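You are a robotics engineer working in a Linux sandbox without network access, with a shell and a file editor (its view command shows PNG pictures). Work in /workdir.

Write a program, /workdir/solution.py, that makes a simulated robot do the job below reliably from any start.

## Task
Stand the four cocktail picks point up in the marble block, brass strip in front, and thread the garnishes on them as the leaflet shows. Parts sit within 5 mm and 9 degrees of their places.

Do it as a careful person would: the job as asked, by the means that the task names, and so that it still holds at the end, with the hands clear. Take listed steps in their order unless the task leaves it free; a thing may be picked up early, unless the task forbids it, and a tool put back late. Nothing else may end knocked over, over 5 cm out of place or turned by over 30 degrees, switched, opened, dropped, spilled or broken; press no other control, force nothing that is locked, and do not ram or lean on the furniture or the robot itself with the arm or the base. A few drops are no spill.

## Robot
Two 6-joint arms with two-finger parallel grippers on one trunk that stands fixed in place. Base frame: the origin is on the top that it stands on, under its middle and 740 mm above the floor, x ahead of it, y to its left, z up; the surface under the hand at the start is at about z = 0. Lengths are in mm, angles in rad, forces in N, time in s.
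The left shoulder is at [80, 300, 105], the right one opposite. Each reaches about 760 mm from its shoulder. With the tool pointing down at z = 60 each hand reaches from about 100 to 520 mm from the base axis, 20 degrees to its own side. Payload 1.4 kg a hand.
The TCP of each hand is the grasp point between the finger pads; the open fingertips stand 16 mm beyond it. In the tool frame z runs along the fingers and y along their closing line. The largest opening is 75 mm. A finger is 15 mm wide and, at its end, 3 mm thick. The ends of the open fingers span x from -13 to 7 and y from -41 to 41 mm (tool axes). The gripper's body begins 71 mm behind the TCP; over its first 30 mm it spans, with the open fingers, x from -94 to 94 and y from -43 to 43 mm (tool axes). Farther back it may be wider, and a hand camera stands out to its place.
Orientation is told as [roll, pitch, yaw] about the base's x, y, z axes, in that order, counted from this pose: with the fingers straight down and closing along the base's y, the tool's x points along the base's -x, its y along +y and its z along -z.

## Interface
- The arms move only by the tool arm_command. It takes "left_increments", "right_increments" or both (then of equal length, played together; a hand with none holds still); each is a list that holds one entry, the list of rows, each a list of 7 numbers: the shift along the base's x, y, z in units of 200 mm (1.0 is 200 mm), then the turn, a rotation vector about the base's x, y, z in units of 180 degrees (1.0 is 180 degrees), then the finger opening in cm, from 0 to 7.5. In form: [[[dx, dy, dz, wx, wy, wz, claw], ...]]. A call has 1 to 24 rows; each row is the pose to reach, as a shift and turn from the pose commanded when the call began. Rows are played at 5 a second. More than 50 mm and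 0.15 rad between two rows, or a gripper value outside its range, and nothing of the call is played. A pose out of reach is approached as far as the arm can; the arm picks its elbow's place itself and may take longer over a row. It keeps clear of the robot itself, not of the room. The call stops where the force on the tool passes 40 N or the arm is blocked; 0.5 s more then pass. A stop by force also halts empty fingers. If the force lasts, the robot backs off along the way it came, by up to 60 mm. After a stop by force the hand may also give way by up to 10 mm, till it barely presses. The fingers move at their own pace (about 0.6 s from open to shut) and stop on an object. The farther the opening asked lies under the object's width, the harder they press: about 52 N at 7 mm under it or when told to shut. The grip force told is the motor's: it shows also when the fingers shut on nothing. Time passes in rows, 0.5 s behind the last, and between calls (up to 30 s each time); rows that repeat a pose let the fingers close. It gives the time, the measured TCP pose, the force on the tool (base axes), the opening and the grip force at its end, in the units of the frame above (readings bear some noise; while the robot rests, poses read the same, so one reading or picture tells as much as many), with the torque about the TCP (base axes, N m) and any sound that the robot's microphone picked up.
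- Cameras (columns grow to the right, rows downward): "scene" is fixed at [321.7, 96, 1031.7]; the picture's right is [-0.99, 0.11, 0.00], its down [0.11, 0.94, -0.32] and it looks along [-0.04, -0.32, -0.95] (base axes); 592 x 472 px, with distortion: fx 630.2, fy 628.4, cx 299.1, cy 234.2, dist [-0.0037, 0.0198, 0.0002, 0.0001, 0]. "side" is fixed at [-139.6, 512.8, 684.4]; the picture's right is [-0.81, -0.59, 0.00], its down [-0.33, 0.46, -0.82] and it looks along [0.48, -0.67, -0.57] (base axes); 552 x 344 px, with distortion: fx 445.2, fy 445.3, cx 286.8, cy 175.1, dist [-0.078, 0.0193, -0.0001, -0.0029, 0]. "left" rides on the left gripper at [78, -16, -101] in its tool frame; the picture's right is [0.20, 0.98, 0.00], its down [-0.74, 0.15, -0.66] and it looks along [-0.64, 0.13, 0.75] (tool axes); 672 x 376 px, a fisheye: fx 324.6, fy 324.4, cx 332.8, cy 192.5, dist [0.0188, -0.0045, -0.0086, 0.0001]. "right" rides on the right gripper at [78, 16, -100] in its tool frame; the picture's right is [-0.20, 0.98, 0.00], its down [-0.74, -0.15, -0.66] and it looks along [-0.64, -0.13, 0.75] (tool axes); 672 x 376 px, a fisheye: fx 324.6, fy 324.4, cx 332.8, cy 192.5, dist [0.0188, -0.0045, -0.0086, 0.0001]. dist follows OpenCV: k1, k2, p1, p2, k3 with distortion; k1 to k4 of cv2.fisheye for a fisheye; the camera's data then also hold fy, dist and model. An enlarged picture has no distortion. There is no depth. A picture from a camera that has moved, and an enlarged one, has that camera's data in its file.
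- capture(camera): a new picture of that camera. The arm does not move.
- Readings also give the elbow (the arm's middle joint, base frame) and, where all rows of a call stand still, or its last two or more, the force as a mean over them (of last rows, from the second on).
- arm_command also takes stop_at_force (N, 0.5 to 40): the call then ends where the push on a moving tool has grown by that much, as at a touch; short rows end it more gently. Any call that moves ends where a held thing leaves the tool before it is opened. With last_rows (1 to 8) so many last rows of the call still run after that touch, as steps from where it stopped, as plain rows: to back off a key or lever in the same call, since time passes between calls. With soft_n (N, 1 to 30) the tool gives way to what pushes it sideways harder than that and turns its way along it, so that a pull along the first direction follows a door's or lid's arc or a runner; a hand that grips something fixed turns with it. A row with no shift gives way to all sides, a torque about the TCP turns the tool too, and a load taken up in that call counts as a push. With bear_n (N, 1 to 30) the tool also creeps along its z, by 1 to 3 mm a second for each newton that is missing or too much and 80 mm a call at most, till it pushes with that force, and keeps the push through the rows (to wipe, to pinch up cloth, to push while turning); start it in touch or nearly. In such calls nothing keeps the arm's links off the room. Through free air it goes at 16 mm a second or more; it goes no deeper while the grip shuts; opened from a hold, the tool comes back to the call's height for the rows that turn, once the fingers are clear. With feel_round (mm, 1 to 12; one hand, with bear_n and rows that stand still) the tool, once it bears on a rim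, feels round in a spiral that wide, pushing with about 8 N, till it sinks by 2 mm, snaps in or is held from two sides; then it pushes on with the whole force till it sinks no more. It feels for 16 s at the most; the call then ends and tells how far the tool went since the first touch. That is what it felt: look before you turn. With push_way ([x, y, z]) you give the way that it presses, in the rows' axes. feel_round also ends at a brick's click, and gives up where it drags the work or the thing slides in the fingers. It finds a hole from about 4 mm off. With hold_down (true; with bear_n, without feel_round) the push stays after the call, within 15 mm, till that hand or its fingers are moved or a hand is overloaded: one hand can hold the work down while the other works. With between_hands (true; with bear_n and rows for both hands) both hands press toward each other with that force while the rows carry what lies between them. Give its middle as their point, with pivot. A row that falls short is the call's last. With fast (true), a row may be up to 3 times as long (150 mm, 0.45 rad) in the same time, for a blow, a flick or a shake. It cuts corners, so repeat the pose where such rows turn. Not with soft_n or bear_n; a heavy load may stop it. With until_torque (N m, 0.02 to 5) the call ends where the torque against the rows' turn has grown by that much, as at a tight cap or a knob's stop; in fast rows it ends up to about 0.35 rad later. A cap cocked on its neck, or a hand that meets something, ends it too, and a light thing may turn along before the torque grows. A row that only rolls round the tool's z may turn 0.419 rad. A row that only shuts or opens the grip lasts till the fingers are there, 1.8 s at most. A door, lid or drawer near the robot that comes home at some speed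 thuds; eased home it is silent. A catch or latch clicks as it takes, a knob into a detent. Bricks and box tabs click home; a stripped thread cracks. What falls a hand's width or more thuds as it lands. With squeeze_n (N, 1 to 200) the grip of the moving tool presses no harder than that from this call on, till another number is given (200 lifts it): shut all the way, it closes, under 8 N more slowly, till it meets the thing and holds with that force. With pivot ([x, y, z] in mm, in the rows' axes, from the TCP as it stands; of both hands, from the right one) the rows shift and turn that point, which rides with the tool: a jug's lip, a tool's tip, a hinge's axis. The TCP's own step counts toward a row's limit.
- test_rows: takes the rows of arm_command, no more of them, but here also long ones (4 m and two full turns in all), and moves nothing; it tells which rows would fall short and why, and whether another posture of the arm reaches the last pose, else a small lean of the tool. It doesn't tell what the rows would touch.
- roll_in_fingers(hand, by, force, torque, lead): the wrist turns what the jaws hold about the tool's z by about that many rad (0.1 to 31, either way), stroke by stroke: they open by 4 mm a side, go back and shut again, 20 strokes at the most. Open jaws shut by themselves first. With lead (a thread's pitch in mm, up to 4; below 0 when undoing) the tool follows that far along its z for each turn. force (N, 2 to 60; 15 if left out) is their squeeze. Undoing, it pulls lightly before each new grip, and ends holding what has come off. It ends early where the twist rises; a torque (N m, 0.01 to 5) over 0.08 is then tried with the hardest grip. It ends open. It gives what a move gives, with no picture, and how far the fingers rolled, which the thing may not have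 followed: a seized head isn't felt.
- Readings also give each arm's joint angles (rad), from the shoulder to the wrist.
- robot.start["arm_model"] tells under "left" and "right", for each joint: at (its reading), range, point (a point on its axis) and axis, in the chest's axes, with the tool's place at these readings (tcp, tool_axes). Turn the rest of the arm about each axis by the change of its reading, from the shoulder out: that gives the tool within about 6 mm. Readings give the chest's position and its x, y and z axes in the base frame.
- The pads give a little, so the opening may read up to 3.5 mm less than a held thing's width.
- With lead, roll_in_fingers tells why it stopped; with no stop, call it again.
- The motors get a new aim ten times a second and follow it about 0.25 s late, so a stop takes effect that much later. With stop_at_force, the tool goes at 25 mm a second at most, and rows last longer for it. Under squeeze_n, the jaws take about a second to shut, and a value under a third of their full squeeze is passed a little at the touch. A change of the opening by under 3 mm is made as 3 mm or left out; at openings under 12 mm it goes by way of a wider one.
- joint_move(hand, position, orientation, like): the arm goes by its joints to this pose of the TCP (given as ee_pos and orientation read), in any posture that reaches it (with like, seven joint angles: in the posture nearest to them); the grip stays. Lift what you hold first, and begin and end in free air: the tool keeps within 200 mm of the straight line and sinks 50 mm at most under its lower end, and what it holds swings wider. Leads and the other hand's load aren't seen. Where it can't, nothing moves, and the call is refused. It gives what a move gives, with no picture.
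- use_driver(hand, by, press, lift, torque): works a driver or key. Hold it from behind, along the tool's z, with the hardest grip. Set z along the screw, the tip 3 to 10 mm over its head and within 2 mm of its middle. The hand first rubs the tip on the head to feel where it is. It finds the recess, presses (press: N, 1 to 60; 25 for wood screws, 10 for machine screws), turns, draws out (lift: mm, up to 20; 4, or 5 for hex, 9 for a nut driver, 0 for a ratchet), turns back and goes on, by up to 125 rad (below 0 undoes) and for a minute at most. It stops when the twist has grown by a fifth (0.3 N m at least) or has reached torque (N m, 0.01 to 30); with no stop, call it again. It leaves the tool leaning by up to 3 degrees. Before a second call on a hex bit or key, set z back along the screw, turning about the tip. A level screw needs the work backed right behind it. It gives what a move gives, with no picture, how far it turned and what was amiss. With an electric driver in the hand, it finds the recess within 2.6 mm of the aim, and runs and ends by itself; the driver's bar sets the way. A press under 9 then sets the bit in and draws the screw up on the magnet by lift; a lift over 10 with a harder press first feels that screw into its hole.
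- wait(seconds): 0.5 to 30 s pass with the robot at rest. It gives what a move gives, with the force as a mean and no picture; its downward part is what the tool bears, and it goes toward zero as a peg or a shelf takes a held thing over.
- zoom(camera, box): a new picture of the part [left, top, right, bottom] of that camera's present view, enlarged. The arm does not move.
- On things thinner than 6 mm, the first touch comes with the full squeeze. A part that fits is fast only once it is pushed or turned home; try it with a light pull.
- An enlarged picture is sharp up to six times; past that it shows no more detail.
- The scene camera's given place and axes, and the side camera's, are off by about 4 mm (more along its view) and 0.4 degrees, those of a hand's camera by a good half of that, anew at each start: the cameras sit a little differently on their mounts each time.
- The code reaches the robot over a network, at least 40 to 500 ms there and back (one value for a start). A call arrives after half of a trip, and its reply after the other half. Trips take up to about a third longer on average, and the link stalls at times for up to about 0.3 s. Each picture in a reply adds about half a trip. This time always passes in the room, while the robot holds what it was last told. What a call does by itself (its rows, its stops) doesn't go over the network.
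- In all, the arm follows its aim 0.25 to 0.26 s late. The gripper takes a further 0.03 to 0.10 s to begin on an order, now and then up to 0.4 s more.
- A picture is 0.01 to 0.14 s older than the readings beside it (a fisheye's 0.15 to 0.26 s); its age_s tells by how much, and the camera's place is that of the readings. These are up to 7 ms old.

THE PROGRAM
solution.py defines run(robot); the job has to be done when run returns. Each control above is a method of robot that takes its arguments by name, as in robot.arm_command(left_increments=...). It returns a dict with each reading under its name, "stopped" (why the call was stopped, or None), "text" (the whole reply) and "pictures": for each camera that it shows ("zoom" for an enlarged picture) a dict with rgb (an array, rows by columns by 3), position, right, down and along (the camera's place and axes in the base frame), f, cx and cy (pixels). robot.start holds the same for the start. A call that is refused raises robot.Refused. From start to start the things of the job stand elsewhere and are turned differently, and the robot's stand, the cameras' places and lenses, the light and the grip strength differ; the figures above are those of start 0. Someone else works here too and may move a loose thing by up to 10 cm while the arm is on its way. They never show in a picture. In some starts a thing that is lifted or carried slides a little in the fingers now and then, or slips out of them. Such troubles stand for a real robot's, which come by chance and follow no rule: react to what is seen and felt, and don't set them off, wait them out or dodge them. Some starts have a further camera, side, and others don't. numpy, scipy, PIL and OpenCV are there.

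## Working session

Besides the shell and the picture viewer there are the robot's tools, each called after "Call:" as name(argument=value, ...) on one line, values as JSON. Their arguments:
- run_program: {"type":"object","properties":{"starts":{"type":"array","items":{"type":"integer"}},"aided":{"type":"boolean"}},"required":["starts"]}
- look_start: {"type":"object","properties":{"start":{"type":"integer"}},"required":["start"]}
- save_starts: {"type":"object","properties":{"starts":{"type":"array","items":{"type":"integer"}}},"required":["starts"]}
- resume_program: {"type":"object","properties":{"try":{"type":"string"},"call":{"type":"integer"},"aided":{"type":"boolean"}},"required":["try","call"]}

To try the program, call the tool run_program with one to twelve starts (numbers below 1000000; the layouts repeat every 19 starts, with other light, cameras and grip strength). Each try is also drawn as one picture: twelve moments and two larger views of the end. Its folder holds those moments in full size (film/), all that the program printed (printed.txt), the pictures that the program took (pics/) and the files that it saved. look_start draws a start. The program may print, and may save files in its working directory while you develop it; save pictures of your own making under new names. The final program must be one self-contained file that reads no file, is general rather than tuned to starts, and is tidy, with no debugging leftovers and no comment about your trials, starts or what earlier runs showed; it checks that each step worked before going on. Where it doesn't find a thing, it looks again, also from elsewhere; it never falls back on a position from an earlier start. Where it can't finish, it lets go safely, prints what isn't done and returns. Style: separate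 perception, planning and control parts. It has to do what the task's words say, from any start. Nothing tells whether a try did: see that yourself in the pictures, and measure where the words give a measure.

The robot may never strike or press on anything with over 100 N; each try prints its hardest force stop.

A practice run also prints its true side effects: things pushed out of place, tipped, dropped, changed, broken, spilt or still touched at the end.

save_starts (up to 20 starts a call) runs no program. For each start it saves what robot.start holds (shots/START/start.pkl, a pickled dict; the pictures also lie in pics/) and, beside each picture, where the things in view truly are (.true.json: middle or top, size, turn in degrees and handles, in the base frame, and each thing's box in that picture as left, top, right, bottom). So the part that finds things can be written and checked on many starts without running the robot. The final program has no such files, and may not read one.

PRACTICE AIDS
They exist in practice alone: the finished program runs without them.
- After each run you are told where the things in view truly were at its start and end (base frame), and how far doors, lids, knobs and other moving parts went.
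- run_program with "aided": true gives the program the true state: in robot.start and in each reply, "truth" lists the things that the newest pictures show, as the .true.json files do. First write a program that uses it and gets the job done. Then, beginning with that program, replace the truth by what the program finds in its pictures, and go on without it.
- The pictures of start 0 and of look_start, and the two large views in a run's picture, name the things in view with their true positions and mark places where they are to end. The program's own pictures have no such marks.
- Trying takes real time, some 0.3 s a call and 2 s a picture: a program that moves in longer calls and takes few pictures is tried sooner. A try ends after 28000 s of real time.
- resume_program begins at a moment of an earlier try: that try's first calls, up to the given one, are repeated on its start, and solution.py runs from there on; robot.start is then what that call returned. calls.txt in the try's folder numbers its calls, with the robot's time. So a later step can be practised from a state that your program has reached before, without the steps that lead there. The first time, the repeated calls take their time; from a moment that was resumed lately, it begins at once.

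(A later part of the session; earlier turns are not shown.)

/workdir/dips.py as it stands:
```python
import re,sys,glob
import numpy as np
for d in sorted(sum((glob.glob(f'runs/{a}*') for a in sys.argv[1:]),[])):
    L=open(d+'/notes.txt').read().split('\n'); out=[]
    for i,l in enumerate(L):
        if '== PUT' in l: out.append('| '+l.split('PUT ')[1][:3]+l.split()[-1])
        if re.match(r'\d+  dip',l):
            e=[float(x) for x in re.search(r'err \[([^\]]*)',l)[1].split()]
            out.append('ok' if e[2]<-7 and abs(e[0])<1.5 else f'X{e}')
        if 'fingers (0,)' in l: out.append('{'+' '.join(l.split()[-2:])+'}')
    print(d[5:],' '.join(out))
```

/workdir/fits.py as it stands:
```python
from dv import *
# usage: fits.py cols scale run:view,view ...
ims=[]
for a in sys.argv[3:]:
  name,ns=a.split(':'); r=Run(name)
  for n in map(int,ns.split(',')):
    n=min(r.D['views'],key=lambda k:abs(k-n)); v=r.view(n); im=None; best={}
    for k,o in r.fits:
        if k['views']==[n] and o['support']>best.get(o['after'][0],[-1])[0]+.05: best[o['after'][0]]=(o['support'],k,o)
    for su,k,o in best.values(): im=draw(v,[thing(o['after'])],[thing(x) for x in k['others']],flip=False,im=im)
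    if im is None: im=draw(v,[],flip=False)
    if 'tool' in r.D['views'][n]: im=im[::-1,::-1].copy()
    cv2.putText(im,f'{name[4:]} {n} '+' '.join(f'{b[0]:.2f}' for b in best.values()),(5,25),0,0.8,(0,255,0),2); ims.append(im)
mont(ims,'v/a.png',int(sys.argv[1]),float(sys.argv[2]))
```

Call:
run_program(starts=[1001,1003,1006,1007,1008,1014,1015,1016,1020,1023], aided=true)

```text
start 1001: the program ran to its end; ended at 815 s after 569 calls; force stops 0; side effects: none; picture: runs/020_start1001/film.png
truly, at the start (base frame, mm): marble pick block middle [384.0, -96.0, 17.0], turned -92.0 degrees; steel cocktail pick middle [272.0, -316.0, 64.0], turned -102.0 degrees; red cherry middle [201.0, -127.0, 14.0], turned -95.0 degrees; orange wheel middle [253.0, -179.0, 8.0], turned -95.0 degrees; red cherry middle [210.0, -17.0, 14.0], turned -95.0 degrees; steel cocktail pick middle [316.0, -325.0, 64.0], turned -102.0 degrees; candied ginger middle [188.0, -183.0, 11.0], turned -95.0 degrees; lime wheel middle [148.0, -67.0, 8.0], turned -95.0 degrees; red cherry middle [138.0, -178.0, 14.0], turned -95.0 degrees; steel cocktail pick middle [360.0, -335.0, 64.0], turned -102.0 degrees; green olive middle [158.0, 45.0, 16.0], turned -95.0 degrees; pearl onion middle [211.0, -72.0, 13.0], turned -95.0 degrees; green olive middle [265.0, -107.0, 16.0], turned -95.0 degrees; steel cocktail pick middle [404.0, -344.0, 64.0], turned -102.0 degrees; pineapple cube middle [207.0, 40.0, 13.0], turned -95.0 degrees; orange wheel middle [271.0, 26.0, 8.0], turned -95.0 degrees
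truly, at the end (base frame, mm): marble pick block middle [384.0, -96.0, 17.0], turned -92.0 degrees; steel cocktail pick middle [389.0, -189.0, 68.0], turned -89.0 degrees; red cherry middle [392.0, -65.0, 84.0], turned -150.0 degrees; orange wheel middle [389.0, -189.0, 75.0], turned -136.0 degrees; red cherry middle [394.0, -4.0, 90.0], turned -149.0 degrees; steel cocktail pick middle [391.0, -127.0, 68.0], turned -105.0 degrees; candied ginger middle [393.0, -65.0, 60.0], turned 178.0 degrees; lime wheel middle [393.0, -66.0, 70.0], turned -68.0 degrees; red cherry middle [390.0, -189.0, 89.0], turned 136.0 degrees; steel cocktail pick middle [392.0, -66.0, 68.0], turned -98.0 degrees; green olive middle [390.0, -127.0, 65.0], turned -179.0 degrees; pearl onion middle [390.0, -127.0, 86.0], turned -156.0 degrees; green olive middle [391.0, -128.0, 106.0], turned -149.0 degrees; steel cocktail pick middle [394.0, -4.0, 68.0], turned -89.0 degrees; pineapple cube middle [389.0, -190.0, 62.0], turned 178.0 degrees; orange wheel middle [395.0, -3.0, 76.0], turned -127.0 degrees
calls 569 real 1443 cpu 117 setbacks ['472 the pick is not seen where it should be']

start 1003: the program did not end by itself; ended at 62 s after 38 calls; force stops 0; side effects: none; picture: runs/020_start1003/film.png
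truly, at the start (base frame, mm): marble pick block middle [468.0, -241.0, 17.0], turned -90.0 degrees; steel cocktail pick middle [339.0, -509.0, 64.0], turned -76.0 degrees; red cherry middle [269.0, -296.0, 14.0], turned -93.0 degrees; orange wheel middle [323.0, -347.0, 8.0], turned -93.0 degrees; red cherry middle [275.0, -186.0, 14.0], turned -93.0 degrees; steel cocktail pick middle [383.0, -498.0, 64.0], turned -76.0 degrees; candied ginger middle [258.0, -353.0, 11.0], turned -93.0 degrees; lime wheel middle [214.0, -238.0, 8.0], turned -93.0 degrees; red cherry middle [208.0, -350.0, 14.0], turned -93.0 degrees; steel cocktail pick middle [426.0, -487.0, 64.0], turned -76.0 degrees; green olive middle [221.0, -126.0, 16.0], turned -93.0 degrees; pearl onion middle [277.0, -242.0, 13.0], turned -93.0 degrees; green olive middle [333.0, -275.0, 16.0], turned -93.0 degrees; steel cocktail pick middle [470.0, -475.0, 64.0], turned -76.0 degrees; pineapple cube middle [271.0, -129.0, 13.0], turned -93.0 degrees; orange wheel middle [335.0, -142.0, 8.0], turned -93.0 degrees
truly, at the end (base frame, mm): marble pick block middle [468.0, -241.0, 17.0], turned -90.0 degrees; steel cocktail pick middle [339.0, -509.0, 64.0], turned -76.0 degrees; red cherry middle [269.0, -296.0, 14.0], turned -93.0 degrees; orange wheel middle [323.0, -347.0, 8.0], turned -93.0 degrees; red cherry middle [275.0, -186.0, 14.0], turned -93.0 degrees; steel cocktail pick middle [383.0, -498.0, 64.0], turned -76.0 degrees; candied ginger middle [258.0, -353.0, 11.0], turned -93.0 degrees; lime wheel middle [214.0, -238.0, 8.0], turned -93.0 degrees; red cherry middle [208.0, -350.0, 14.0], turned -93.0 degrees; steel cocktail pick middle [426.0, -487.0, 64.0], turned -76.0 degrees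; green olive middle [221.0, -126.0, 16.0], turned -93.0 degrees; pearl onion middle [277.0, -242.0, 13.0], turned -93.0 degrees; green olive middle [333.0, -275.0, 16.0], turned -93.0 degrees; steel cocktail pick middle [470.0, -475.0, 64.0], turned -76.0 degrees; pineapple cube middle [271.0, -129.0, 13.0], turned -93.0 degrees; orange wheel middle [335.0, -142.0, 8.0], turned -93.0 degrees

start 1006: the program ran to its end; ended at 782 s after 486 calls; force stops 0; side effects: gp orange31 is still touched; picture: runs/020_start1006/film.png
truly, at the start (base frame, mm): marble pick block middle [450.0, -135.0, 17.0], turned -98.0 degrees; steel cocktail pick middle [167.0, -330.0, 64.0], turned -91.0 degrees; red cherry middle [250.0, -180.0, 14.0], turned -94.0 degrees; orange wheel middle [303.0, -231.0, 8.0], turned -94.0 degrees; red cherry middle [257.0, -70.0, 14.0], turned -94.0 degrees; steel cocktail pick middle [212.0, -330.0, 64.0], turned -91.0 degrees; candied ginger middle [238.0, -236.0, 11.0], turned -94.0 degrees; lime wheel middle [195.0, -121.0, 8.0], turned -94.0 degrees; red cherry middle [188.0, -233.0, 14.0], turned -94.0 degrees; steel cocktail pick middle [257.0, -331.0, 64.0], turned -91.0 degrees; green olive middle [203.0, -9.0, 16.0], turned -94.0 degrees; pearl onion middle [258.0, -125.0, 13.0], turned -94.0 degrees; green olive middle [313.0, -159.0, 16.0], turned -94.0 degrees; steel cocktail pick middle [302.0, -331.0, 64.0], turned -91.0 degrees; pineapple cube middle [252.0, -13.0, 13.0], turned -94.0 degrees; orange wheel middle [317.0, -26.0, 8.0], turned -94.0 degrees
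truly, at the end (base frame, mm): marble pick block middle [450.0, -135.0, 17.0], turned -98.0 degrees; steel cocktail pick middle [445.0, -229.0, 68.0], turned -18.0 degrees; red cherry middle [250.0, -180.0, 14.0], turned -94.0 degrees; orange wheel middle [303.0, -231.0, 8.0], turned -94.0 degrees; red cherry middle [257.0, -70.0, 14.0], turned -94.0 degrees; steel cocktail pick middle [453.0, -167.0, 68.0], turned -54.0 degrees; candied ginger middle [463.0, -106.0, 60.0], turned -99.0 degrees; lime wheel middle [195.0, -121.0, 8.0], turned -94.0 degrees; red cherry middle [188.0, -233.0, 14.0], turned -94.0 degrees; steel cocktail pick middle [462.0, -106.0, 68.0], turned -85.0 degrees; green olive middle [453.0, -167.0, 65.0], turned -171.0 degrees; pearl onion middle [258.0, -125.0, 13.0], turned -94.0 degrees; green olive middle [313.0, -159.0, 16.0], turned -94.0 degrees; steel cocktail pick middle [470.0, -45.0, 68.0], turned -69.0 degrees; pineapple cube middle [445.0, -228.0, 62.0], turned 172.0 degrees; orange wheel middle [462.0, -46.0, 162.0], turned -126.0 degrees
Not done: the orange wheel at seat 1
Not done: the lime wheel at seat 2
Not done: the pearl onion at seat 3
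Not done: the orange wheel at seat 4
Not done: the cherry at seat 1
Not done: the cherry at seat 2
Not done: the olive at seat 3
Not done: the cherry at seat 4
calls 486 real 1432 cpu 175 setbacks ['309 the orange wheel is not seen where it should be', '354 the orange wheel is not seen where it should be', '398 the orange wheel is not seen where it should be', '442 the orange wheel is not seen where it should be', '486 the orange wheel is not seen where it should be']

start 1007: the program ran to its end; ended at 861 s after 524 calls; force stops 0; side effects: gp lime11 broken; picture: runs/020_start1007/film.png
truly, at the start (base frame, mm): marble pick block middle [470.0, -148.0, 17.0], turned -91.0 degrees; steel cocktail pick middle [200.0, -327.0, 64.0], turned -113.0 degrees; red cherry middle [286.0, -181.0, 14.0], turned -88.0 degrees; orange wheel middle [344.0, -227.0, 8.0], turned -88.0 degrees; red cherry middle [282.0, -71.0, 14.0], turned -88.0 degrees; steel cocktail pick middle [241.0, -345.0, 64.0], turned -113.0 degrees; candied ginger middle [279.0, -238.0, 11.0], turned -88.0 degrees; lime wheel middle [226.0, -128.0, 8.0], turned -88.0 degrees; red cherry middle [229.0, -240.0, 14.0], turned -88.0 degrees; steel cocktail pick middle [283.0, -363.0, 64.0], turned -113.0 degrees; green olive middle [222.0, -16.0, 16.0], turned -88.0 degrees; pearl onion middle [289.0, -126.0, 13.0], turned -88.0 degrees; green olive middle [347.0, -154.0, 16.0], turned -88.0 degrees; steel cocktail pick middle [324.0, -380.0, 64.0], turned -113.0 degrees; pineapple cube middle [272.0, -14.0, 13.0], turned -88.0 degrees; orange wheel middle [337.0, -21.0, 8.0], turned -88.0 degrees
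truly, at the end (base frame, mm): marble pick block middle [470.0, -148.0, 17.0], turned -91.0 degrees; steel cocktail pick middle [476.0, -242.0, 68.0], turned -69.0 degrees; red cherry middle [477.0, -118.0, 84.0], turned -119.0 degrees; orange wheel middle [476.0, -242.0, 75.0], turned -106.0 degrees; red cherry middle [478.0, -55.0, 90.0], turned -125.0 degrees; steel cocktail pick middle [477.0, -179.0, 68.0], turned -69.0 degrees; candied ginger middle [478.0, -118.0, 60.0], turned -93.0 degrees; lime wheel middle [477.0, -118.0, 70.0], turned -76.0 degrees; red cherry middle [475.0, -241.0, 89.0], turned -88.0 degrees; steel cocktail pick middle [478.0, -118.0, 68.0], turned -100.0 degrees; green olive middle [477.0, -180.0, 65.0], turned -165.0 degrees; pearl onion middle [476.0, -179.0, 86.0], turned -133.0 degrees; green olive middle [476.0, -179.0, 106.0], turned -120.0 degrees; steel cocktail pick middle [480.0, -55.0, 68.0], turned -84.0 degrees; pineapple cube middle [476.0, -242.0, 62.0], turned 178.0 degrees; orange wheel middle [479.0, -55.0, 76.0], turned -119.0 degrees
calls 524 real 1560 cpu 92 setbacks []

start 1008: the program ran to its end; ended at 1162 s after 766 calls; force stops 0; side effects: none; picture: runs/020_start1008/film.png
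truly, at the start (base frame, mm): marble pick block middle [403.0, -61.0, 17.0], turned -83.0 degrees; steel cocktail pick middle [243.0, -268.0, 64.0], turned -101.0 degrees; red cherry middle [213.0, -118.0, 14.0], turned -86.0 degrees; orange wheel middle [273.0, -162.0, 8.0], turned -86.0 degrees; red cherry middle [205.0, -9.0, 14.0], turned -86.0 degrees; steel cocktail pick middle [287.0, -276.0, 64.0], turned -101.0 degrees; candied ginger middle [209.0, -176.0, 11.0], turned -86.0 degrees; lime wheel middle [151.0, -68.0, 8.0], turned -86.0 degrees; red cherry middle [159.0, -179.0, 14.0], turned -86.0 degrees; steel cocktail pick middle [331.0, -285.0, 64.0], turned -101.0 degrees; green olive middle [143.0, 44.0, 16.0], turned -86.0 degrees; pearl onion middle [214.0, -63.0, 13.0], turned -86.0 degrees; green olive middle [273.0, -89.0, 16.0], turned -86.0 degrees; steel cocktail pick middle [375.0, -293.0, 64.0], turned -101.0 degrees; pineapple cube middle [193.0, 48.0, 13.0], turned -86.0 degrees; orange wheel middle [258.0, 43.0, 8.0], turned -86.0 degrees
truly, at the end (base frame, mm): marble pick block middle [403.0, -61.0, 17.0], turned -83.0 degrees; steel cocktail pick middle [421.0, -152.0, 68.0], turned -93.0 degrees; red cherry middle [407.0, -30.0, 84.0], turned -132.0 degrees; orange wheel middle [422.0, -153.0, 75.0], turned -100.0 degrees; red cherry middle [400.0, 31.0, 90.0], turned -147.0 degrees; steel cocktail pick middle [414.0, -91.0, 68.0], turned -102.0 degrees; candied ginger middle [407.0, -30.0, 60.0], turned -173.0 degrees; lime wheel middle [407.0, -30.0, 70.0], turned -64.0 degrees; red cherry middle [422.0, -153.0, 89.0], turned 161.0 degrees; steel cocktail pick middle [407.0, -30.0, 68.0], turned -94.0 degrees; green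 olive middle [414.0, -92.0, 65.0], turned -169.0 degrees; pearl onion middle [415.0, -92.0, 86.0], turned -146.0 degrees; green olive middle [414.0, -92.0, 106.0], turned -120.0 degrees; steel cocktail pick middle [399.0, 33.0, 68.0], turned -88.0 degrees; pineapple cube middle [422.0, -153.0, 62.0], turned -174.0 degrees; orange wheel middle [400.0, 32.0, 76.0], turned -124.0 degrees
calls 766 real 2103 cpu 225 setbacks ['350 the orange wheel is not seen where it should be', '498 the pick is not seen where it should be', '552 the pick is not seen where it should be', '606 the pick is not seen where it should be', '664 the pick is not seen where it should be']

start 1014: the program ran to its end; ended at 266 s after 143 calls; force stops 0; side effects: gp pick0 is still touched; picture: runs/020_start1014/film.png
truly, at the start (base frame, mm): marble pick block middle [390.0, -59.0, 17.0], turned -93.0 degrees; steel cocktail pick middle [172.0, -319.0, 64.0], turned -91.0 degrees; red cherry middle [199.0, -115.0, 14.0], turned -91.0 degrees; orange wheel middle [254.0, -164.0, 8.0], turned -91.0 degrees; red cherry middle [201.0, -5.0, 14.0], turned -91.0 degrees; steel cocktail pick middle [217.0, -320.0, 64.0], turned -91.0 degrees; candied ginger middle [189.0, -172.0, 11.0], turned -91.0 degrees; lime wheel middle [142.0, -58.0, 8.0], turned -91.0 degrees; red cherry middle [139.0, -170.0, 14.0], turned -91.0 degrees; steel cocktail pick middle [262.0, -320.0, 64.0], turned -91.0 degrees; green olive middle [145.0, 54.0, 16.0], turned -91.0 degrees; pearl onion middle [205.0, -60.0, 13.0], turned -91.0 degrees; green olive middle [261.0, -91.0, 16.0], turned -91.0 degrees; steel cocktail pick middle [307.0, -321.0, 64.0], turned -91.0 degrees; pineapple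 cube middle [195.0, 52.0, 13.0], turned -91.0 degrees; orange wheel middle [259.0, 42.0, 8.0], turned -91.0 degrees
truly, at the end (base frame, mm): marble pick block middle [390.0, -59.0, 17.0], turned -93.0 degrees; steel cocktail pick middle [170.0, -320.0, 90.0], turned -91.0 degrees; red cherry middle [199.0, -115.0, 14.0], turned -91.0 degrees; orange wheel middle [254.0, -164.0, 8.0], turned -91.0 degrees; red cherry middle [201.0, -5.0, 14.0], turned -91.0 degrees; steel cocktail pick middle [396.0, -91.0, 68.0], turned -56.0 degrees; candied ginger middle [189.0, -172.0, 11.0], turned -91.0 degrees; lime wheel middle [142.0, -58.0, 8.0], turned -91.0 degrees; red cherry middle [139.0, -170.0, 14.0], turned -91.0 degrees; steel cocktail pick middle [399.0, -28.0, 68.0], turned -79.0 degrees; green olive middle [145.0, 54.0, 16.0], turned -91.0 degrees; pearl onion middle [205.0, -60.0, 13.0], turned -91.0 degrees; green olive middle [261.0, -91.0, 16.0], turned -91.0 degrees; steel cocktail pick middle [403.0, 33.0, 68.0], turned -79.0 degrees; pineapple cube middle [195.0, 52.0, 13.0], turned -91.0 degrees; orange wheel middle [259.0, 42.0, 8.0], turned -91.0 degrees
, in _line
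    raise Setback("the way is out of reach")
<run_path>.Setback: the way is out of reach

calls 143 real 533 cpu 57 setbacks ['143 the way is out of reach', '143 the way is out of reach', '143 the way is out of reach', '143 the way is out of reach', '143 the way is out of reach', '143 the way is out of reach']

start 1015: the program ran to its end; ended at 806 s after 589 calls; force stops 0; side effects: none; picture: runs/020_start1015/film.png
truly, at the start (base frame, mm): marble pick block middle [403.0, -77.0, 17.0], turned -88.0 degrees; steel cocktail pick middle [179.0, -339.0, 64.0], turned -88.0 degrees; red cherry middle [197.0, -148.0, 14.0], turned -90.0 degrees; orange wheel middle [254.0, -196.0, 8.0], turned -90.0 degrees; red cherry middle [198.0, -38.0, 14.0], turned -90.0 degrees; steel cocktail pick middle [224.0, -337.0, 64.0], turned -88.0 degrees; candied ginger middle [189.0, -205.0, 11.0], turned -90.0 degrees; lime wheel middle [139.0, -93.0, 8.0], turned -90.0 degrees; red cherry middle [139.0, -205.0, 14.0], turned -90.0 degrees; steel cocktail pick middle [269.0, -335.0, 64.0], turned -88.0 degrees; green olive middle [140.0, 19.0, 16.0], turned -90.0 degrees; pearl onion middle [202.0, -93.0, 13.0], turned -90.0 degrees; green olive middle [259.0, -123.0, 16.0], turned -90.0 degrees; steel cocktail pick middle [314.0, -333.0, 64.0], turned -88.0 degrees; pineapple cube middle [190.0, 19.0, 13.0], turned -90.0 degrees; orange wheel middle [255.0, 10.0, 8.0], turned -90.0 degrees
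truly, at the end (base frame, mm): marble pick block middle [403.0, -77.0, 17.0], turned -88.0 degrees; steel cocktail pick middle [414.0, -170.0, 68.0], turned -33.0 degrees; red cherry middle [410.0, -46.0, 84.0], turned 160.0 degrees; orange wheel middle [415.0, -170.0, 75.0], turned -126.0 degrees; red cherry middle [408.0, 16.0, 90.0], turned -141.0 degrees; steel cocktail pick middle [412.0, -107.0, 68.0], turned -26.0 degrees; candied ginger middle [409.0, -45.0, 60.0], turned -179.0 degrees; lime wheel middle [410.0, -47.0, 70.0], turned -44.0 degrees; red cherry middle [414.0, -169.0, 89.0], turned 137.0 degrees; steel cocktail pick middle [409.0, -46.0, 68.0], turned -78.0 degrees; green olive middle [412.0, -108.0, 65.0], turned -171.0 degrees; pearl onion middle [413.0, -108.0, 86.0], turned -157.0 degrees; green olive middle [412.0, -108.0, 106.0], turned -140.0 degrees; steel cocktail pick middle [407.0, 16.0, 68.0], turned -71.0 degrees; pineapple cube middle [415.0, -170.0, 62.0], turned -178.0 degrees; orange wheel middle [407.0, 16.0, 76.0], turned -126.0 degrees
calls 589 real 1492 cpu 118 setbacks ['496 the pick is not seen where it should be']

start 1016: the program did not end by itself; ended at 62 s after 38 calls; force stops 0; side effects: none; picture: runs/020_start1016/film.png
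truly, at the start (base frame, mm): marble pick block middle [410.0, -54.0, 17.0], turned -97.0 degrees; steel cocktail pick middle [279.0, -353.0, 64.0], turned -70.0 degrees; red cherry middle [221.0, -135.0, 14.0], turned -79.0 degrees; orange wheel middle [286.0, -171.0, 8.0], turned -79.0 degrees; red cherry middle [200.0, -27.0, 14.0], turned -79.0 degrees; steel cocktail pick middle [322.0, -338.0, 64.0], turned -70.0 degrees; candied ginger middle [224.0, -192.0, 11.0], turned -79.0 degrees; lime wheel middle [153.0, -92.0, 8.0], turned -79.0 degrees; red cherry middle [175.0, -202.0, 14.0], turned -79.0 degrees; steel cocktail pick middle [364.0, -322.0, 64.0], turned -70.0 degrees; green olive middle [132.0, 18.0, 16.0], turned -79.0 degrees; pearl onion middle [215.0, -80.0, 13.0], turned -79.0 degrees; green olive middle [277.0, -98.0, 16.0], turned -79.0 degrees; steel cocktail pick middle [408.0, -301.0, 64.0], turned -59.0 degrees; pineapple cube middle [181.0, 28.0, 13.0], turned -79.0 degrees; orange wheel middle [246.0, 31.0, 8.0], turned -79.0 degrees
truly, at the end (base frame, mm): marble pick block middle [410.0, -54.0, 17.0], turned -97.0 degrees; steel cocktail pick middle [279.0, -353.0, 64.0], turned -70.0 degrees; red cherry middle [221.0, -135.0, 14.0], turned -79.0 degrees; orange wheel middle [286.0, -171.0, 8.0], turned -79.0 degrees; red cherry middle [200.0, -27.0, 14.0], turned -79.0 degrees; steel cocktail pick middle [322.0, -337.0, 64.0], turned -70.0 degrees; candied ginger middle [224.0, -192.0, 11.0], turned -79.0 degrees; lime wheel middle [153.0, -92.0, 8.0], turned -79.0 degrees; red cherry middle [175.0, -202.0, 14.0], turned -79.0 degrees; steel cocktail pick middle [364.0, -322.0, 64.0], turned -70.0 degrees; green olive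 middle [132.0, 18.0, 16.0], turned -79.0 degrees; pearl onion middle [215.0, -80.0, 13.0], turned -79.0 degrees; green olive middle [277.0, -98.0, 16.0], turned -79.0 degrees; steel cocktail pick middle [408.0, -301.0, 64.0], turned -59.0 degrees; pineapple cube middle [181.0, 28.0, 13.0], turned -79.0 degrees; orange wheel middle [246.0, 31.0, 8.0], turned -79.0 degrees

start 1020: the program ran to its end; ended at 806 s after 563 calls; force stops 0; side effects: gp orange01 broken; picture: runs/020_start1020/film.png
truly, at the start (base frame, mm): marble pick block middle [384.0, -96.0, 17.0], turned -92.0 degrees; steel cocktail pick middle [272.0, -316.0, 64.0], turned -102.0 degrees; red cherry middle [201.0, -127.0, 14.0], turned -95.0 degrees; orange wheel middle [253.0, -179.0, 8.0], turned -95.0 degrees; red cherry middle [210.0, -17.0, 14.0], turned -95.0 degrees; steel cocktail pick middle [316.0, -325.0, 64.0], turned -102.0 degrees; candied ginger middle [188.0, -183.0, 11.0], turned -95.0 degrees; lime wheel middle [148.0, -67.0, 8.0], turned -95.0 degrees; red cherry middle [138.0, -178.0, 14.0], turned -95.0 degrees; steel cocktail pick middle [360.0, -335.0, 64.0], turned -102.0 degrees; green olive middle [158.0, 45.0, 16.0], turned -95.0 degrees; pearl onion middle [211.0, -72.0, 13.0], turned -95.0 degrees; green olive middle [265.0, -107.0, 16.0], turned -95.0 degrees; steel cocktail pick middle [404.0, -344.0, 64.0], turned -102.0 degrees; pineapple cube middle [207.0, 40.0, 13.0], turned -95.0 degrees; orange wheel middle [271.0, 26.0, 8.0], turned -95.0 degrees
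truly, at the end (base frame, mm): marble pick block middle [384.0, -96.0, 17.0], turned -92.0 degrees; steel cocktail pick middle [389.0, -189.0, 68.0], turned -89.0 degrees; red cherry middle [393.0, -66.0, 84.0], turned -150.0 degrees; orange wheel middle [389.0, -189.0, 75.0], turned -135.0 degrees; red cherry middle [394.0, -3.0, 90.0], turned -150.0 degrees; steel cocktail pick middle [391.0, -127.0, 68.0], turned -105.0 degrees; candied ginger middle [393.0, -66.0, 60.0], turned 178.0 degrees; lime wheel middle [392.0, -66.0, 70.0], turned -64.0 degrees; red cherry middle [390.0, -189.0, 89.0], turned 137.0 degrees; steel cocktail pick middle [392.0, -65.0, 68.0], turned -97.0 degrees; green olive middle [390.0, -126.0, 65.0], turned -176.0 degrees; pearl onion middle [390.0, -127.0, 86.0], turned -149.0 degrees; green olive middle [391.0, -128.0, 106.0], turned -157.0 degrees; steel cocktail pick middle [395.0, -4.0, 68.0], turned -90.0 degrees; pineapple cube middle [390.0, -189.0, 62.0], turned 178.0 degrees; orange wheel middle [394.0, -4.0, 76.0], turned -127.0 degrees
calls 563 real 1458 cpu 114 setbacks ['456 the olive is not seen where it should be']

start 1023: the program ran to its end; ended at 896 s after 574 calls; force stops 0; side effects: none; picture: runs/020_start1023/film.png
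truly, at the start (base frame, mm): marble pick block middle [460.0, -154.0, 17.0], turned -86.0 degrees; steel cocktail pick middle [253.0, -338.0, 64.0], turned -93.0 degrees; red cherry middle [242.0, -185.0, 14.0], turned -91.0 degrees; orange wheel middle [298.0, -233.0, 8.0], turned -91.0 degrees; red cherry middle [244.0, -75.0, 14.0], turned -91.0 degrees; steel cocktail pick middle [298.0, -340.0, 64.0], turned -93.0 degrees; candied ginger middle [233.0, -242.0, 11.0], turned -91.0 degrees; lime wheel middle [185.0, -129.0, 8.0], turned -91.0 degrees; red cherry middle [183.0, -241.0, 14.0], turned -91.0 degrees; steel cocktail pick middle [343.0, -342.0, 64.0], turned -93.0 degrees; green olive middle [186.0, -17.0, 16.0], turned -91.0 degrees; pearl onion middle [248.0, -130.0, 13.0], turned -91.0 degrees; green olive middle [304.0, -160.0, 16.0], turned -91.0 degrees; steel cocktail pick middle [388.0, -344.0, 64.0], turned -93.0 degrees; pineapple cube middle [236.0, -18.0, 13.0], turned -91.0 degrees; orange wheel middle [301.0, -27.0, 8.0], turned -91.0 degrees
truly, at the end (base frame, mm): marble pick block middle [460.0, -154.0, 17.0], turned -86.0 degrees; steel cocktail pick middle [473.0, -246.0, 68.0], turned -65.0 degrees; red cherry middle [465.0, -123.0, 84.0], turned -102.0 degrees; orange wheel middle [473.0, -247.0, 75.0], turned -110.0 degrees; red cherry middle [462.0, -61.0, 90.0], turned -139.0 degrees; steel cocktail pick middle [470.0, -184.0, 68.0], turned -88.0 degrees; candied ginger middle [466.0, -122.0, 60.0], turned -87.0 degrees; lime wheel middle [466.0, -124.0, 70.0], turned -27.0 degrees; red cherry middle [474.0, -247.0, 89.0], turned 167.0 degrees; steel cocktail pick middle [466.0, -123.0, 68.0], turned -80.0 degrees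; green olive middle [469.0, -183.0, 65.0], turned -169.0 degrees; pearl onion middle [469.0, -184.0, 86.0], turned -139.0 degrees; green olive middle [470.0, -184.0, 106.0], turned -125.0 degrees; steel cocktail pick middle [461.0, -61.0, 68.0], turned -74.0 degrees; pineapple cube middle [473.0, -247.0, 62.0], turned -177.0 degrees; orange wheel middle [461.0, -62.0, 76.0], turned -144.0 degrees
calls 574 real 1545 cpu 127 setbacks ['290 the orange wheel is not seen where it should be']
```

```bash
cd /workdir; for s in 1003 1016; do ls -la runs/020_start$s | head -12; cat runs/020_start$s/printed.txt; tail -2 runs/020_start$s/calls.txt; done; free -m; nproc; cat /sys/fs/cgroup/memory.max /sys/fs/cgroup/memory.events /sys/fs/cgroup/memory.peak 2>/dev/null; dmesg 2>/dev/null | tail -5; python3 dips.py 020_start1001 020_start1007 020_start1008 020_start1015 020_start102
```

```text
total 1444
drwxr-xr-x  4 agent agent    4096 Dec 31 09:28 .
drwxr-xr-x 51 agent agent    4096 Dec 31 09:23 ..
-rw-r--r--  1 agent agent     748 Jan  1  1970 calls.txt
drwxr-xr-x  2 agent agent    4096 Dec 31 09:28 film
-rw-r--r--  1 agent agent 1381156 Jan  1  1970 film.png
drwxr-xr-x  2 agent agent    4096 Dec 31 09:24 pics
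-rw-r--r--  1 agent agent       0 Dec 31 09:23 printed.txt
-rw-r--r--  1 agent agent   73577 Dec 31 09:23 solution.py
37 61.5 s arm_command
38 61.6 s capture
total 1512
drwxr-xr-x  4 agent agent    4096 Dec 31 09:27 .
drwxr-xr-x 51 agent agent    4096 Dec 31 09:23 ..
-rw-r--r--  1 agent agent     748 Jan  1  1970 calls.txt
drwxr-xr-x  2 agent agent    4096 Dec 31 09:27 film
-rw-r--r--  1 agent agent 1453577 Jan  1  1970 film.png
drwxr-xr-x  2 agent agent    4096 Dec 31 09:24 pics
-rw-r--r--  1 agent agent       0 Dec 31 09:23 printed.txt
-rw-r--r--  1 agent agent   73577 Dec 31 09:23 solution.py
37 61.1 s arm_command
38 61.3 s capture
               total        used        free      shared  buff/cache   available
Mem:            3984         364        3372          13         478        3620
Swap:              0           0           0
2
020_start1001 {2.1 29.6} | pic6 ok {2.1 29.7} | pic-2 ok {2.1 29.9} | pic-9 ok {2.4 30.3} | pic-9 ok {21.0 4.4} | che6 ok {17.7 6.3} | can-2 ok {18.3 2.9} | oli-9 ok {19.8 2.7} | pin-2 ok {48.0 2.6} | ora-2 ok {40.5 1.5} | lim51 ok {20.7 1.0} | pea-9 ok {48.0 1.1} | ora-2 ok {21.6 3.4} | che6 ok {22.5 1.6} | che-2 ok {18.9 2.2} | oli-9 ok | oli-9 ok {21.6 3.5} | che-9 ok
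020_start1007 {2.1 31.8} | pic6 X[-1.6, -0.7, -11.5] {2.1 31.8} | pic-1 ok {2.1 31.8} | pic-1 ok {2.1 31.5} | pic-9 X[-1.6, -0.1, -8.8] {20.8 2.9} | che6 ok {17.7 5.3} | can-1 ok {19.0 1.9} | oli-1 ok {20.0 0.9} | pin-1 ok {48.1 2.7} | ora-1 X[2.0, 1.3, -8.1] {40.3 1.5} | lim59 ok {19.5 3.8} | pea-1 ok {47.8 1.2} | ora-1 ok {21.6 1.0} | che6 ok {20.0 2.6} | che-1 ok {16.9 4.9} | oli-1 ok {21.6 3.0} | che-9 ok
020_start1008 {2.1 31.0} | pic7 ok {2.1 32.1} | pic7 ok {2.1 32.8} | pic-1 ok {2.1 32.1} | pic-8 ok {21.0 4.4} | che7 ok {18.2 1.1} | can7 ok {18.5 2.7} | oli-1 ok {18.5 18.6} | pin7 ok {48.6 0.7} | ora7 ok {40.6 2.2} | lim59 ok {19.9 20.3} | pea-1 ok {47.9 1.2} | ora7 ok {22.4 1.2} | che7 ok {21.7 2.2} | che7 ok {18.2 1.8} | oli-1 ok | oli-1 ok | oli-1 ok | oli-1 ok | oli-1 ok {21.3 2.5} | che-8 ok
020_start1015 {2.2 30.2} | pic10 ok {2.2 27.3} | pic2 ok {2.2 30.3} | pic-5 ok {2.2 30.5} | pic-5 ok {21.1 4.7} | che10 ok {17.9 6.0} | can2 ok {18.3 3.0} | oli-5 ok {19.7 2.6} | pin2 ok {48.2 1.4} | ora2 ok {39.6 3.2} | lim55 ok {20.4 4.2} | pea-5 ok {48.4 1.1} | ora2 X[1.8, 1.0, -10.2] {21.3 4.7} | che10 ok {22.5 0.2} | che2 ok {17.6 7.6} | oli-5 ok | oli-5 ok {21.1 4.5} | che-5 ok
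020_start1020 {2.2 29.8} | pic6 ok {2.2 29.5} | pic-2 ok {2.2 29.4} | pic-9 ok {2.2 30.0} | pic-9 ok {21.5 2.4} | che6 ok {18.1 1.8} | can-2 ok {18.5 2.9} | oli-9 ok {20.0 3.0} | pin-2 ok {48.1 1.7} | ora-2 ok {39.6 2.9} | lim51 ok {20.4 4.3} | pea-9 ok {43.7 2.8} | ora-2 ok {21.5 3.5} | che6 ok {22.6 0.6} | che-2 ok {18.5 5.7} | oli-9 ok {21.1 4.3} | che-9 ok
020_start1023 {2.6 32.8} | pic4 X[-0.7, -0.5, -6.0] {2.2 31.2} | pic4 ok {2.2 30.9} | pic-4 ok {2.2 30.9} | pic-4 ok {20.8 3.4} | che4 X[1.5, 0.4, -9.8] {17.6 5.6} | can4 X[-1.9, -0.4, -10.4] {18.2 3.9} | oli-4 ok {19.8 2.4} | pin4 ok {46.1 3.6} | ora4 ok {40.3 1.7} | lim56 ok {19.8 3.1} | pea-4 ok {48.3 1.4} | ora4 ok {21.8 2.8} | che4 ok {21.8 1.1} | che4 ok {17.3 3.9} | oli-4 ok {21.1 3.1} | che-4 ok
```

```bash
cd /workdir && awk '/== TAKE lime/,/== TAKE pearl/' runs/020_start1007/notes.txt | grep -v "orient\|triangu" | cut -c1-150;  awk '/== TAKE orange/,/== TAKE lime|== TAKE cher/' runs/020_start1020/notes.txt | grep -v "orient\|triangu\|fit" | cut -c1-150; tail -22 runs/020_start1014/notes.txt | head -4; grep -B12 -m1 SETBACK runs/020_start1014/notes.txt | cut -c1-150
```

```text
314 == TAKE lime wheel [ 217.1 -126.1    5. ] tilt 26 heading 45
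315  glide 1 True [470.2 -55.3 149. ] err [-0.1 -0.2 -0.7] F [-4.2, -5.4, -2.3] op 59.0
316  travel 1 None [ 216.1 -127.2   51.6] err [-2.2  1.7 -1.9] F [0.2, 0.4, 1.6] op 55.1
317   fit measure lime wheel 0.88 [ 217.2 -126.2    4.7] d [-0.1 -0.1 -0.4] lean [ 0.1 -0. ]
318  glide 1 True [ 216.1 -127.3   10.3] err [-1.9  0.9 -1.9] F [1.4, 0.3, 2.0] op 55.1
319   fit measure lime wheel 0.87 [ 216.9 -125.7    5.3] d [0.1 0.5 0.6] lean [ 0.2 -0.1]
320  settle 1 True [ 215.8 -126.8    6.9] err [-0.7  0.4 -0.3] F [-0.2, -0.1, 1.7] op 55.1
321  fingers (0,) {} -> 40.3 1.5
322  glide 1 True [ 216.6 -125.5   33.3] err [-1.2  0.1  0.5] F [-0.1, -0.4, -2.7] op 40.3
322 == PUT lime wheel heading 59
323  glide 1 True [ 215.7 -126.3  147.8] err [ 1.   0.6 -1.7] F [-0.6, -2.0, -2.1] op 40.3
324  travel 1 None [ 471.  -116.8  152.3] err [0.6 0.8 0.7] F [-5.0, -1.9, -2.9] op 40.3
326   fit measure lime wheel 0.68 [ 471.6 -113.7  151.5] d [ 0.3  0.3 -0.3] lean [ 0.  -0.4]
326   fit measure pick 0.75 [ 470.9 -116.8    4.6] d [ 0.1  0.3 -0.3] lean [0.9 0.1]
327  glide 1 True [ 471.7 -115.2  130.6] err [-0.5  0.9 -3.9] F [4.2, 1.6, 1.8] op 40.3
327  settle 0 True [ 471.7 -115.2  122.6] err [-0.5  0.9  4.1] F [4.2, 1.6, 1.8] op 40.3
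329   fit measure lime wheel 0.72 [ 470.3 -115.5  127. ] d [0.2 0.1 0.4] lean [ 0.6 -0.9]
329   fit measure pick 0.75 [ 471.  -116.8    5.2] d [0.1 0.2 0.3] lean [0.8 0.2]
330  settle 1 True [ 471.5 -115.2  123.2] err [-0.2  0.3  4. ] F [5.1, 2.3, 2.4] op 40.3
331  dip 1 None 113.18514567666334 err [ 0.6 -0.4 -9.7] F [1.6, 1.4, 1.9] op 40.3
333   fit measure lime wheel 0.73 [ 471.9 -115.   113.6] d [0.1 0.  0.2] lean [ 1.8 -1.9]
333   fit measure pick 0.66 [ 470.2 -116.6    4.9] d [0.2 0.9 0. ] lean [ 1.  -0.3]
334  glide 1 True [ 471.5 -116.7   64.8] err [ 0.5 -0.5 -2. ] F [4.4, 1.4, 1.3] op 40.0
336   fit measure lime wheel 0.77 [ 470.8 -117.9   64. ] d [0.4 0.4 1.1] lean [ 1.6 -0.8]
336   fit measure pick 0.69 [ 470.2 -116.4    6.8] d [0.1 1.1 1.6] lean [-0.2 -1.3]
339  settle 3 True [ 471.5 -116.7   64.8] err [ 0.   0.1 -0.3] F [-2.3, -2.1, -0.9] op 35.9
340  fingers (np.float64(54.0),) {} -> 53.8 0.1
341   fit measure lime wheel 0.67 [ 471.  -114.4   61.1] d [ 1.7  1.7 -0.6] lean [-0.2 -1.1]
341 == TAKE pearl onion [ 279.9 -124.2    4.5] tilt 29 heading 45
278 == TAKE orange wheel [273.7  25.    3.5] tilt 29 heading 30
279  glide 1 True [ 391.7 -190.6  149. ] err [-0.1 -0.1 -1. ] F [-3.0, -0.8, -1.9] op 31.8
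280  travel 1 None [272.4  24.2  50.1] err [ 0.6 -0.8 -0.7] F [-1.1, -0.4, 2.2] op 61.0
282  glide 1 True [273.3  24.6   9.2] err [-0.2  1.2  0. ] F [0.3, 0.4, 1.4] op 61.0
284  settle 1 True [272.6  25.3   5.1] err [-0.3  0.1 -0.4] F [0.9, 1.3, 1.8] op 61.0
285  fingers (0,) {} -> 48.1 1.7
286  glide 1 True [273.9  26.1  31.5] err [-1.4 -1.  -2.2] F [0.0, -0.6, -1.3] op 48.1
286 == PUT orange wheel heading -2
287  glide 1 True [273.1  24.6 147.8] err [-0.4 -0.2 -3. ] F [-3.3, -4.7, -3.6] op 48.1
288  travel 1 None [402.   -3.8 151.5] err [-1.2 -1.5 -1. ] F [-3.3, -3.7, -2.8] op 48.1
291  glide 1 True [401.2  -4.6 132. ] err [ 0.8 -1.1 -4. ] F [3.6, 4.0, 2.6] op 48.1
292  settle 1 True [401.2  -4.6 124. ] err [-0.  -0.1  3.2] F [0.9, 0.7, 0.3] op 48.1
294  settle 0 True [401.2  -4.6 123.9] err [-0.3 -0.   3.4] F [0.9, 0.7, 0.3] op 48.1
295  dip 1 None 113.85687116251538 err [ -0.2  -0.  -12.8] F [-2.5, -2.8, -1.3] op 48.1
298  glide 1 True [399.7  -4.5  72. ] err [ 1.3 -0.3 -2.8] F [3.5, 3.3, 0.0] op 48.1
304  settle 4 True [399.7  -4.5  72. ] err [-0.2 -0.2 -0.6] F [-0.2, 0.4, 0.0] op 48.1
305  fingers (np.float64(59.0),) {} -> 59.2 0.0
306 == TAKE lime wheel [150.  -67.    4.4] tilt 26 heading 22
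364 == TAKE orange wheel [ 255.1 -180.5    4.3] tilt 29 heading 37
365  glide 1 True [ 392.4 -128.2  148.9] err [-0.4 -0.4 -0.8] F [-2.8, -2.2, -2.1] op 33.3
366  travel 1 None [ 253.9 -181.4   50.9] err [-0.8  0.7 -0.5] F [0.2, 0.6, 1.1] op 61.0
368  glide 1 True [ 254.3 -180.7    9.7] err [-0.7 -1.1 -0.7] F [-0.1, 0.9, 1.8] op 61.0
370  settle 1 True [ 254.1 -180.6    5.6] err [ 0.3 -0.4 -0.6] F [-0.1, 0.6, 1.2] op 61.0
371  fingers (0,) {} -> 43.7 2.8
372  glide 1 True [ 255.6 -180.1   32. ] err [ 0.4  0.1 -1.9] F [-0.2, -0.5, -2.1] op 41.8
372 == PUT orange wheel heading -2
373  glide 1 True [ 255.9 -179.7  148.2] err [ 0.7 -0.1 -3.9] F [-0.1, -1.5, -3.0] op 42.5
374  travel 1 None [ 394.6 -191.1  151.9] err [ 0.1  0.9 -1.7] F [-3.2, -0.2, -1.8] op 42.5
377  glide 1 True [ 394.3 -189.1  132.8] err [ 0.5 -1.8 -1.5] F [3.4, 0.4, 0.1] op 42.5
379  settle 2 True [ 394.3 -189.1  124.8] err [-0.5  0.4  6.1] F [1.1, 0.1, 0.4] op 42.5
385  settle 4 True [ 394.6 -189.5  123.8] err [-0.5 -0.7  6.9] F [0.5, 0.5, 0.4] op 42.5
386  dip 1 None 113.76739315600578 err [  0.9  -0.  -11.5] F [-2.9, -0.1, -2.6] op 42.5
389  glide 1 True [ 394.  -190.4   70.8] err [ 0.5  0.1 -0.5] F [2.1, 0.9, 0.6] op 42.5
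391  settle 0 True [ 394.  -190.4   70.8] err [ 0.4  0.1 -0.4] F [2.1, 0.9, 0.6] op 42.5
392  fingers (np.float64(59.0),) {} -> 58.8 0.1
393 == TAKE cherry [212.7 -17.5   4. ] tilt 29 heading 60
143 SETBACK the way is out of reach
143 SETBACK the way is out of reach
143 Traceback (most recent call last):
  File "solution.py", line 1447, in run
134  fingers (np.float64(20.0),) {} -> 20.3 0.1
135   fit measure pick 0.72 [395.7 -89.    2.5] d [-0.1 -1.5  0.3] lean [ 0.2 -0.2]
135 == TAKE pick [ 168.9 -318.4    3.5] tilt 23 heading -45
136  glide 1 True [391.8 -88.2 148.6] err [-0.7 -0.6  0.9] F [-3.5, -3.3, -2.0] op 20.3
137  travel 1 None [ 168.9 -316.6  120.5] err [ 1.9 -0.3  1. ] F [0.8, 1.3, 1.0] op 23.1
138   fit measure pick 0.76 [ 169.  -318.4    3.4] d [ 0.  -0.  -0.1] lean [0.2 1.3]
139  glide 1 True [ 169.2 -316.4   79.4] err [-2.1  0.6 -0.9] F [1.9, -2.1, 1.4] op 23.1
140   fit measure pick 0.71 [ 169.1 -318.5    3.5] d [0.1 0.  0.1] lean [0.2 1.4]
141  settle 1 True [ 169.4 -316.4   75.5] err [-0.3  0.7 -0.4] F [0.8, -1.0, 1.6] op 23.1
142  fingers (0,) {} -> 2.1 30.0
143  glide 1 True [ 169.6 -317.9   31.5] err [ 0.1 -1.7 -1.6] F [-1.3, 0.5, -3.6] op 2.1
143 == PUT pick heading -10
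143 SETBACK the way is out of reach
```

```bash
cd /workdir && cat > grips.py <<'EOF'
import pickle,sys,glob
for d in sorted(sum((glob.glob(f'runs/{a}*/log.pkl') for a in sys.argv[1:]),[])):
    L=pickle.load(open(d,'rb'))['log']; print(d[5:18]); cur=None; name='';n=-1
    for nm,k,r in L:
        n+=nm!='measure'
        if nm=='measure' and cur is None: name=r['after'][0]
        if nm!='arm_command' or 'right_increments' not in k: continue
        if k['right_increments'][0][-1][6]==0:
            if cur is None: cur=[];n0=n
            cur.append((r['right_opening'],r['right_grasp_force']))
        elif cur:
            o=[c[0] for c in cur]; f=[c[1] for c in cur]
            if name!='pick' and (max(o)-min(o)>.7 or max(f)>7): print('  ',n0,name[:4],' '.join(f'{a}/{b}' if i==0 or a!=o[i-1] else f'{b}' for i,(a,b) in enumerate(cur[:22])))
            cur=None
EOF
python3 grips.py 020 017
```

```text
017_start101/
   216 cand 17.9/7.1 7.2 7.0 17.7/6.5 7.1 6.8 6.7 7.0 6.7
   241 oliv 17.4/8.0 7.7 7.7 7.5 7.5 7.6 8.7 8.2 8.4 7.9 7.8
   271 pine 19.0/7.1 7.7 7.8 7.8 7.8 6.9 7.3 7.9 8.1 6.7 7.2 7.6
   300 oran 45.8/9.1 8.6 8.2 8.3 8.9 8.5 8.5 8.5 9.0 8.5 8.8 8.6
   394 oran 45.8/7.8 7.6 8.0 7.4 8.3 7.6 7.7 8.4 8.2
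   443 cher 20.3/7.2 7.8 7.5 7.3 7.6 7.1 7.4 7.8 7.7 7.4 7.2 7.3
   503 cher 20.0/8.4 8.3 8.1 8.6 8.2 7.7 8.2 8.8 8.2 8.1
017_start28/l
017_start34/l
   166 cher 19.7/8.2 7.7 8.0 8.1 7.6 7.8 7.7 7.4 8.1 7.9 7.9 8.3 7.6 7.7
   200 cand 17.8/6.9 6.6 7.3 6.6 7.1 6.7 6.9 6.5 7.3 6.5 6.9 6.6 7.3
   229 oliv 17.6/7.8 8.3 8.0 7.8 8.2 7.9 8.3 8.5 8.6 8.6 8.3 8.1 8.8 8.8 8.7 8.5 8.1
   522 oliv 16.7/7.0 7.1 7.6 7.3 7.1 7.1 7.2 7.0 7.5 7.7
020_start1001
020_start1006
   219 cand 17.6/9.6 17.8/5.3 5.2 5.3 4.6 5.2 5.8 4.7 5.1 5.8 5.5
020_start1007
   321 lime 40.3/1.5 0.7 1.0 0.9 0.8 1.4 1.0 40.0/0.3 35.9/5.4 4.8 5.1
020_start1008
   246 pine 18.5/18.6 19.2/5.1 5.7 5.1 5.5 4.8 4.7 5.7 4.9 5.3 5.2
   273 oran 48.6/0.7 0.0 1.1 0.3 0.5 0.7 0.5 46.9/8.2
   326 pear 19.9/20.3 20.3/5.6 5.4 5.5 5.9 5.4 5.5 5.4 5.3 5.4
020_start1014
020_start1015
   481 oliv 17.6/7.6 17.4/4.9 4.2 4.3 4.4 4.5 5.1 5.1 4.6 4.4 4.8 4.6 5.0 4.4 4.1 5.0 4.6 4.9 4.7 4.4 4.2 4.3
020_start1020
   371 oran 43.7/2.8 41.8/5.2 42.5/3.0 2.8 2.7 3.2 3.0 2.4 2.5 3.6 3.2 3.1 2.4
020_start1023
```

```bash
cd /workdir && python3 fits.py 4 0.62 020_start1020:369,375,376,390 020_start1006:308,309 020_start1007:335,341 020_start1008:349 020_start1023:289 020_start1008:497 020_start1001:471
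```

```text
Traceback (most recent call last):
  File "/workdir/fits.py", line 10, in <module>
    for su,k,o in best.values(): im=draw(v,[thing(o['after'])],[thing(x) for x in k['others']],flip=False,im=im)
                                                                ~~~~~^^^
  File "/workdir/dv.py", line 15, in thing
    def thing(t): return Thing(SH[t[0]],Pose(t[1],t[2]),t[3])
                               ~~^^^^^^
KeyError: 'tray'
```

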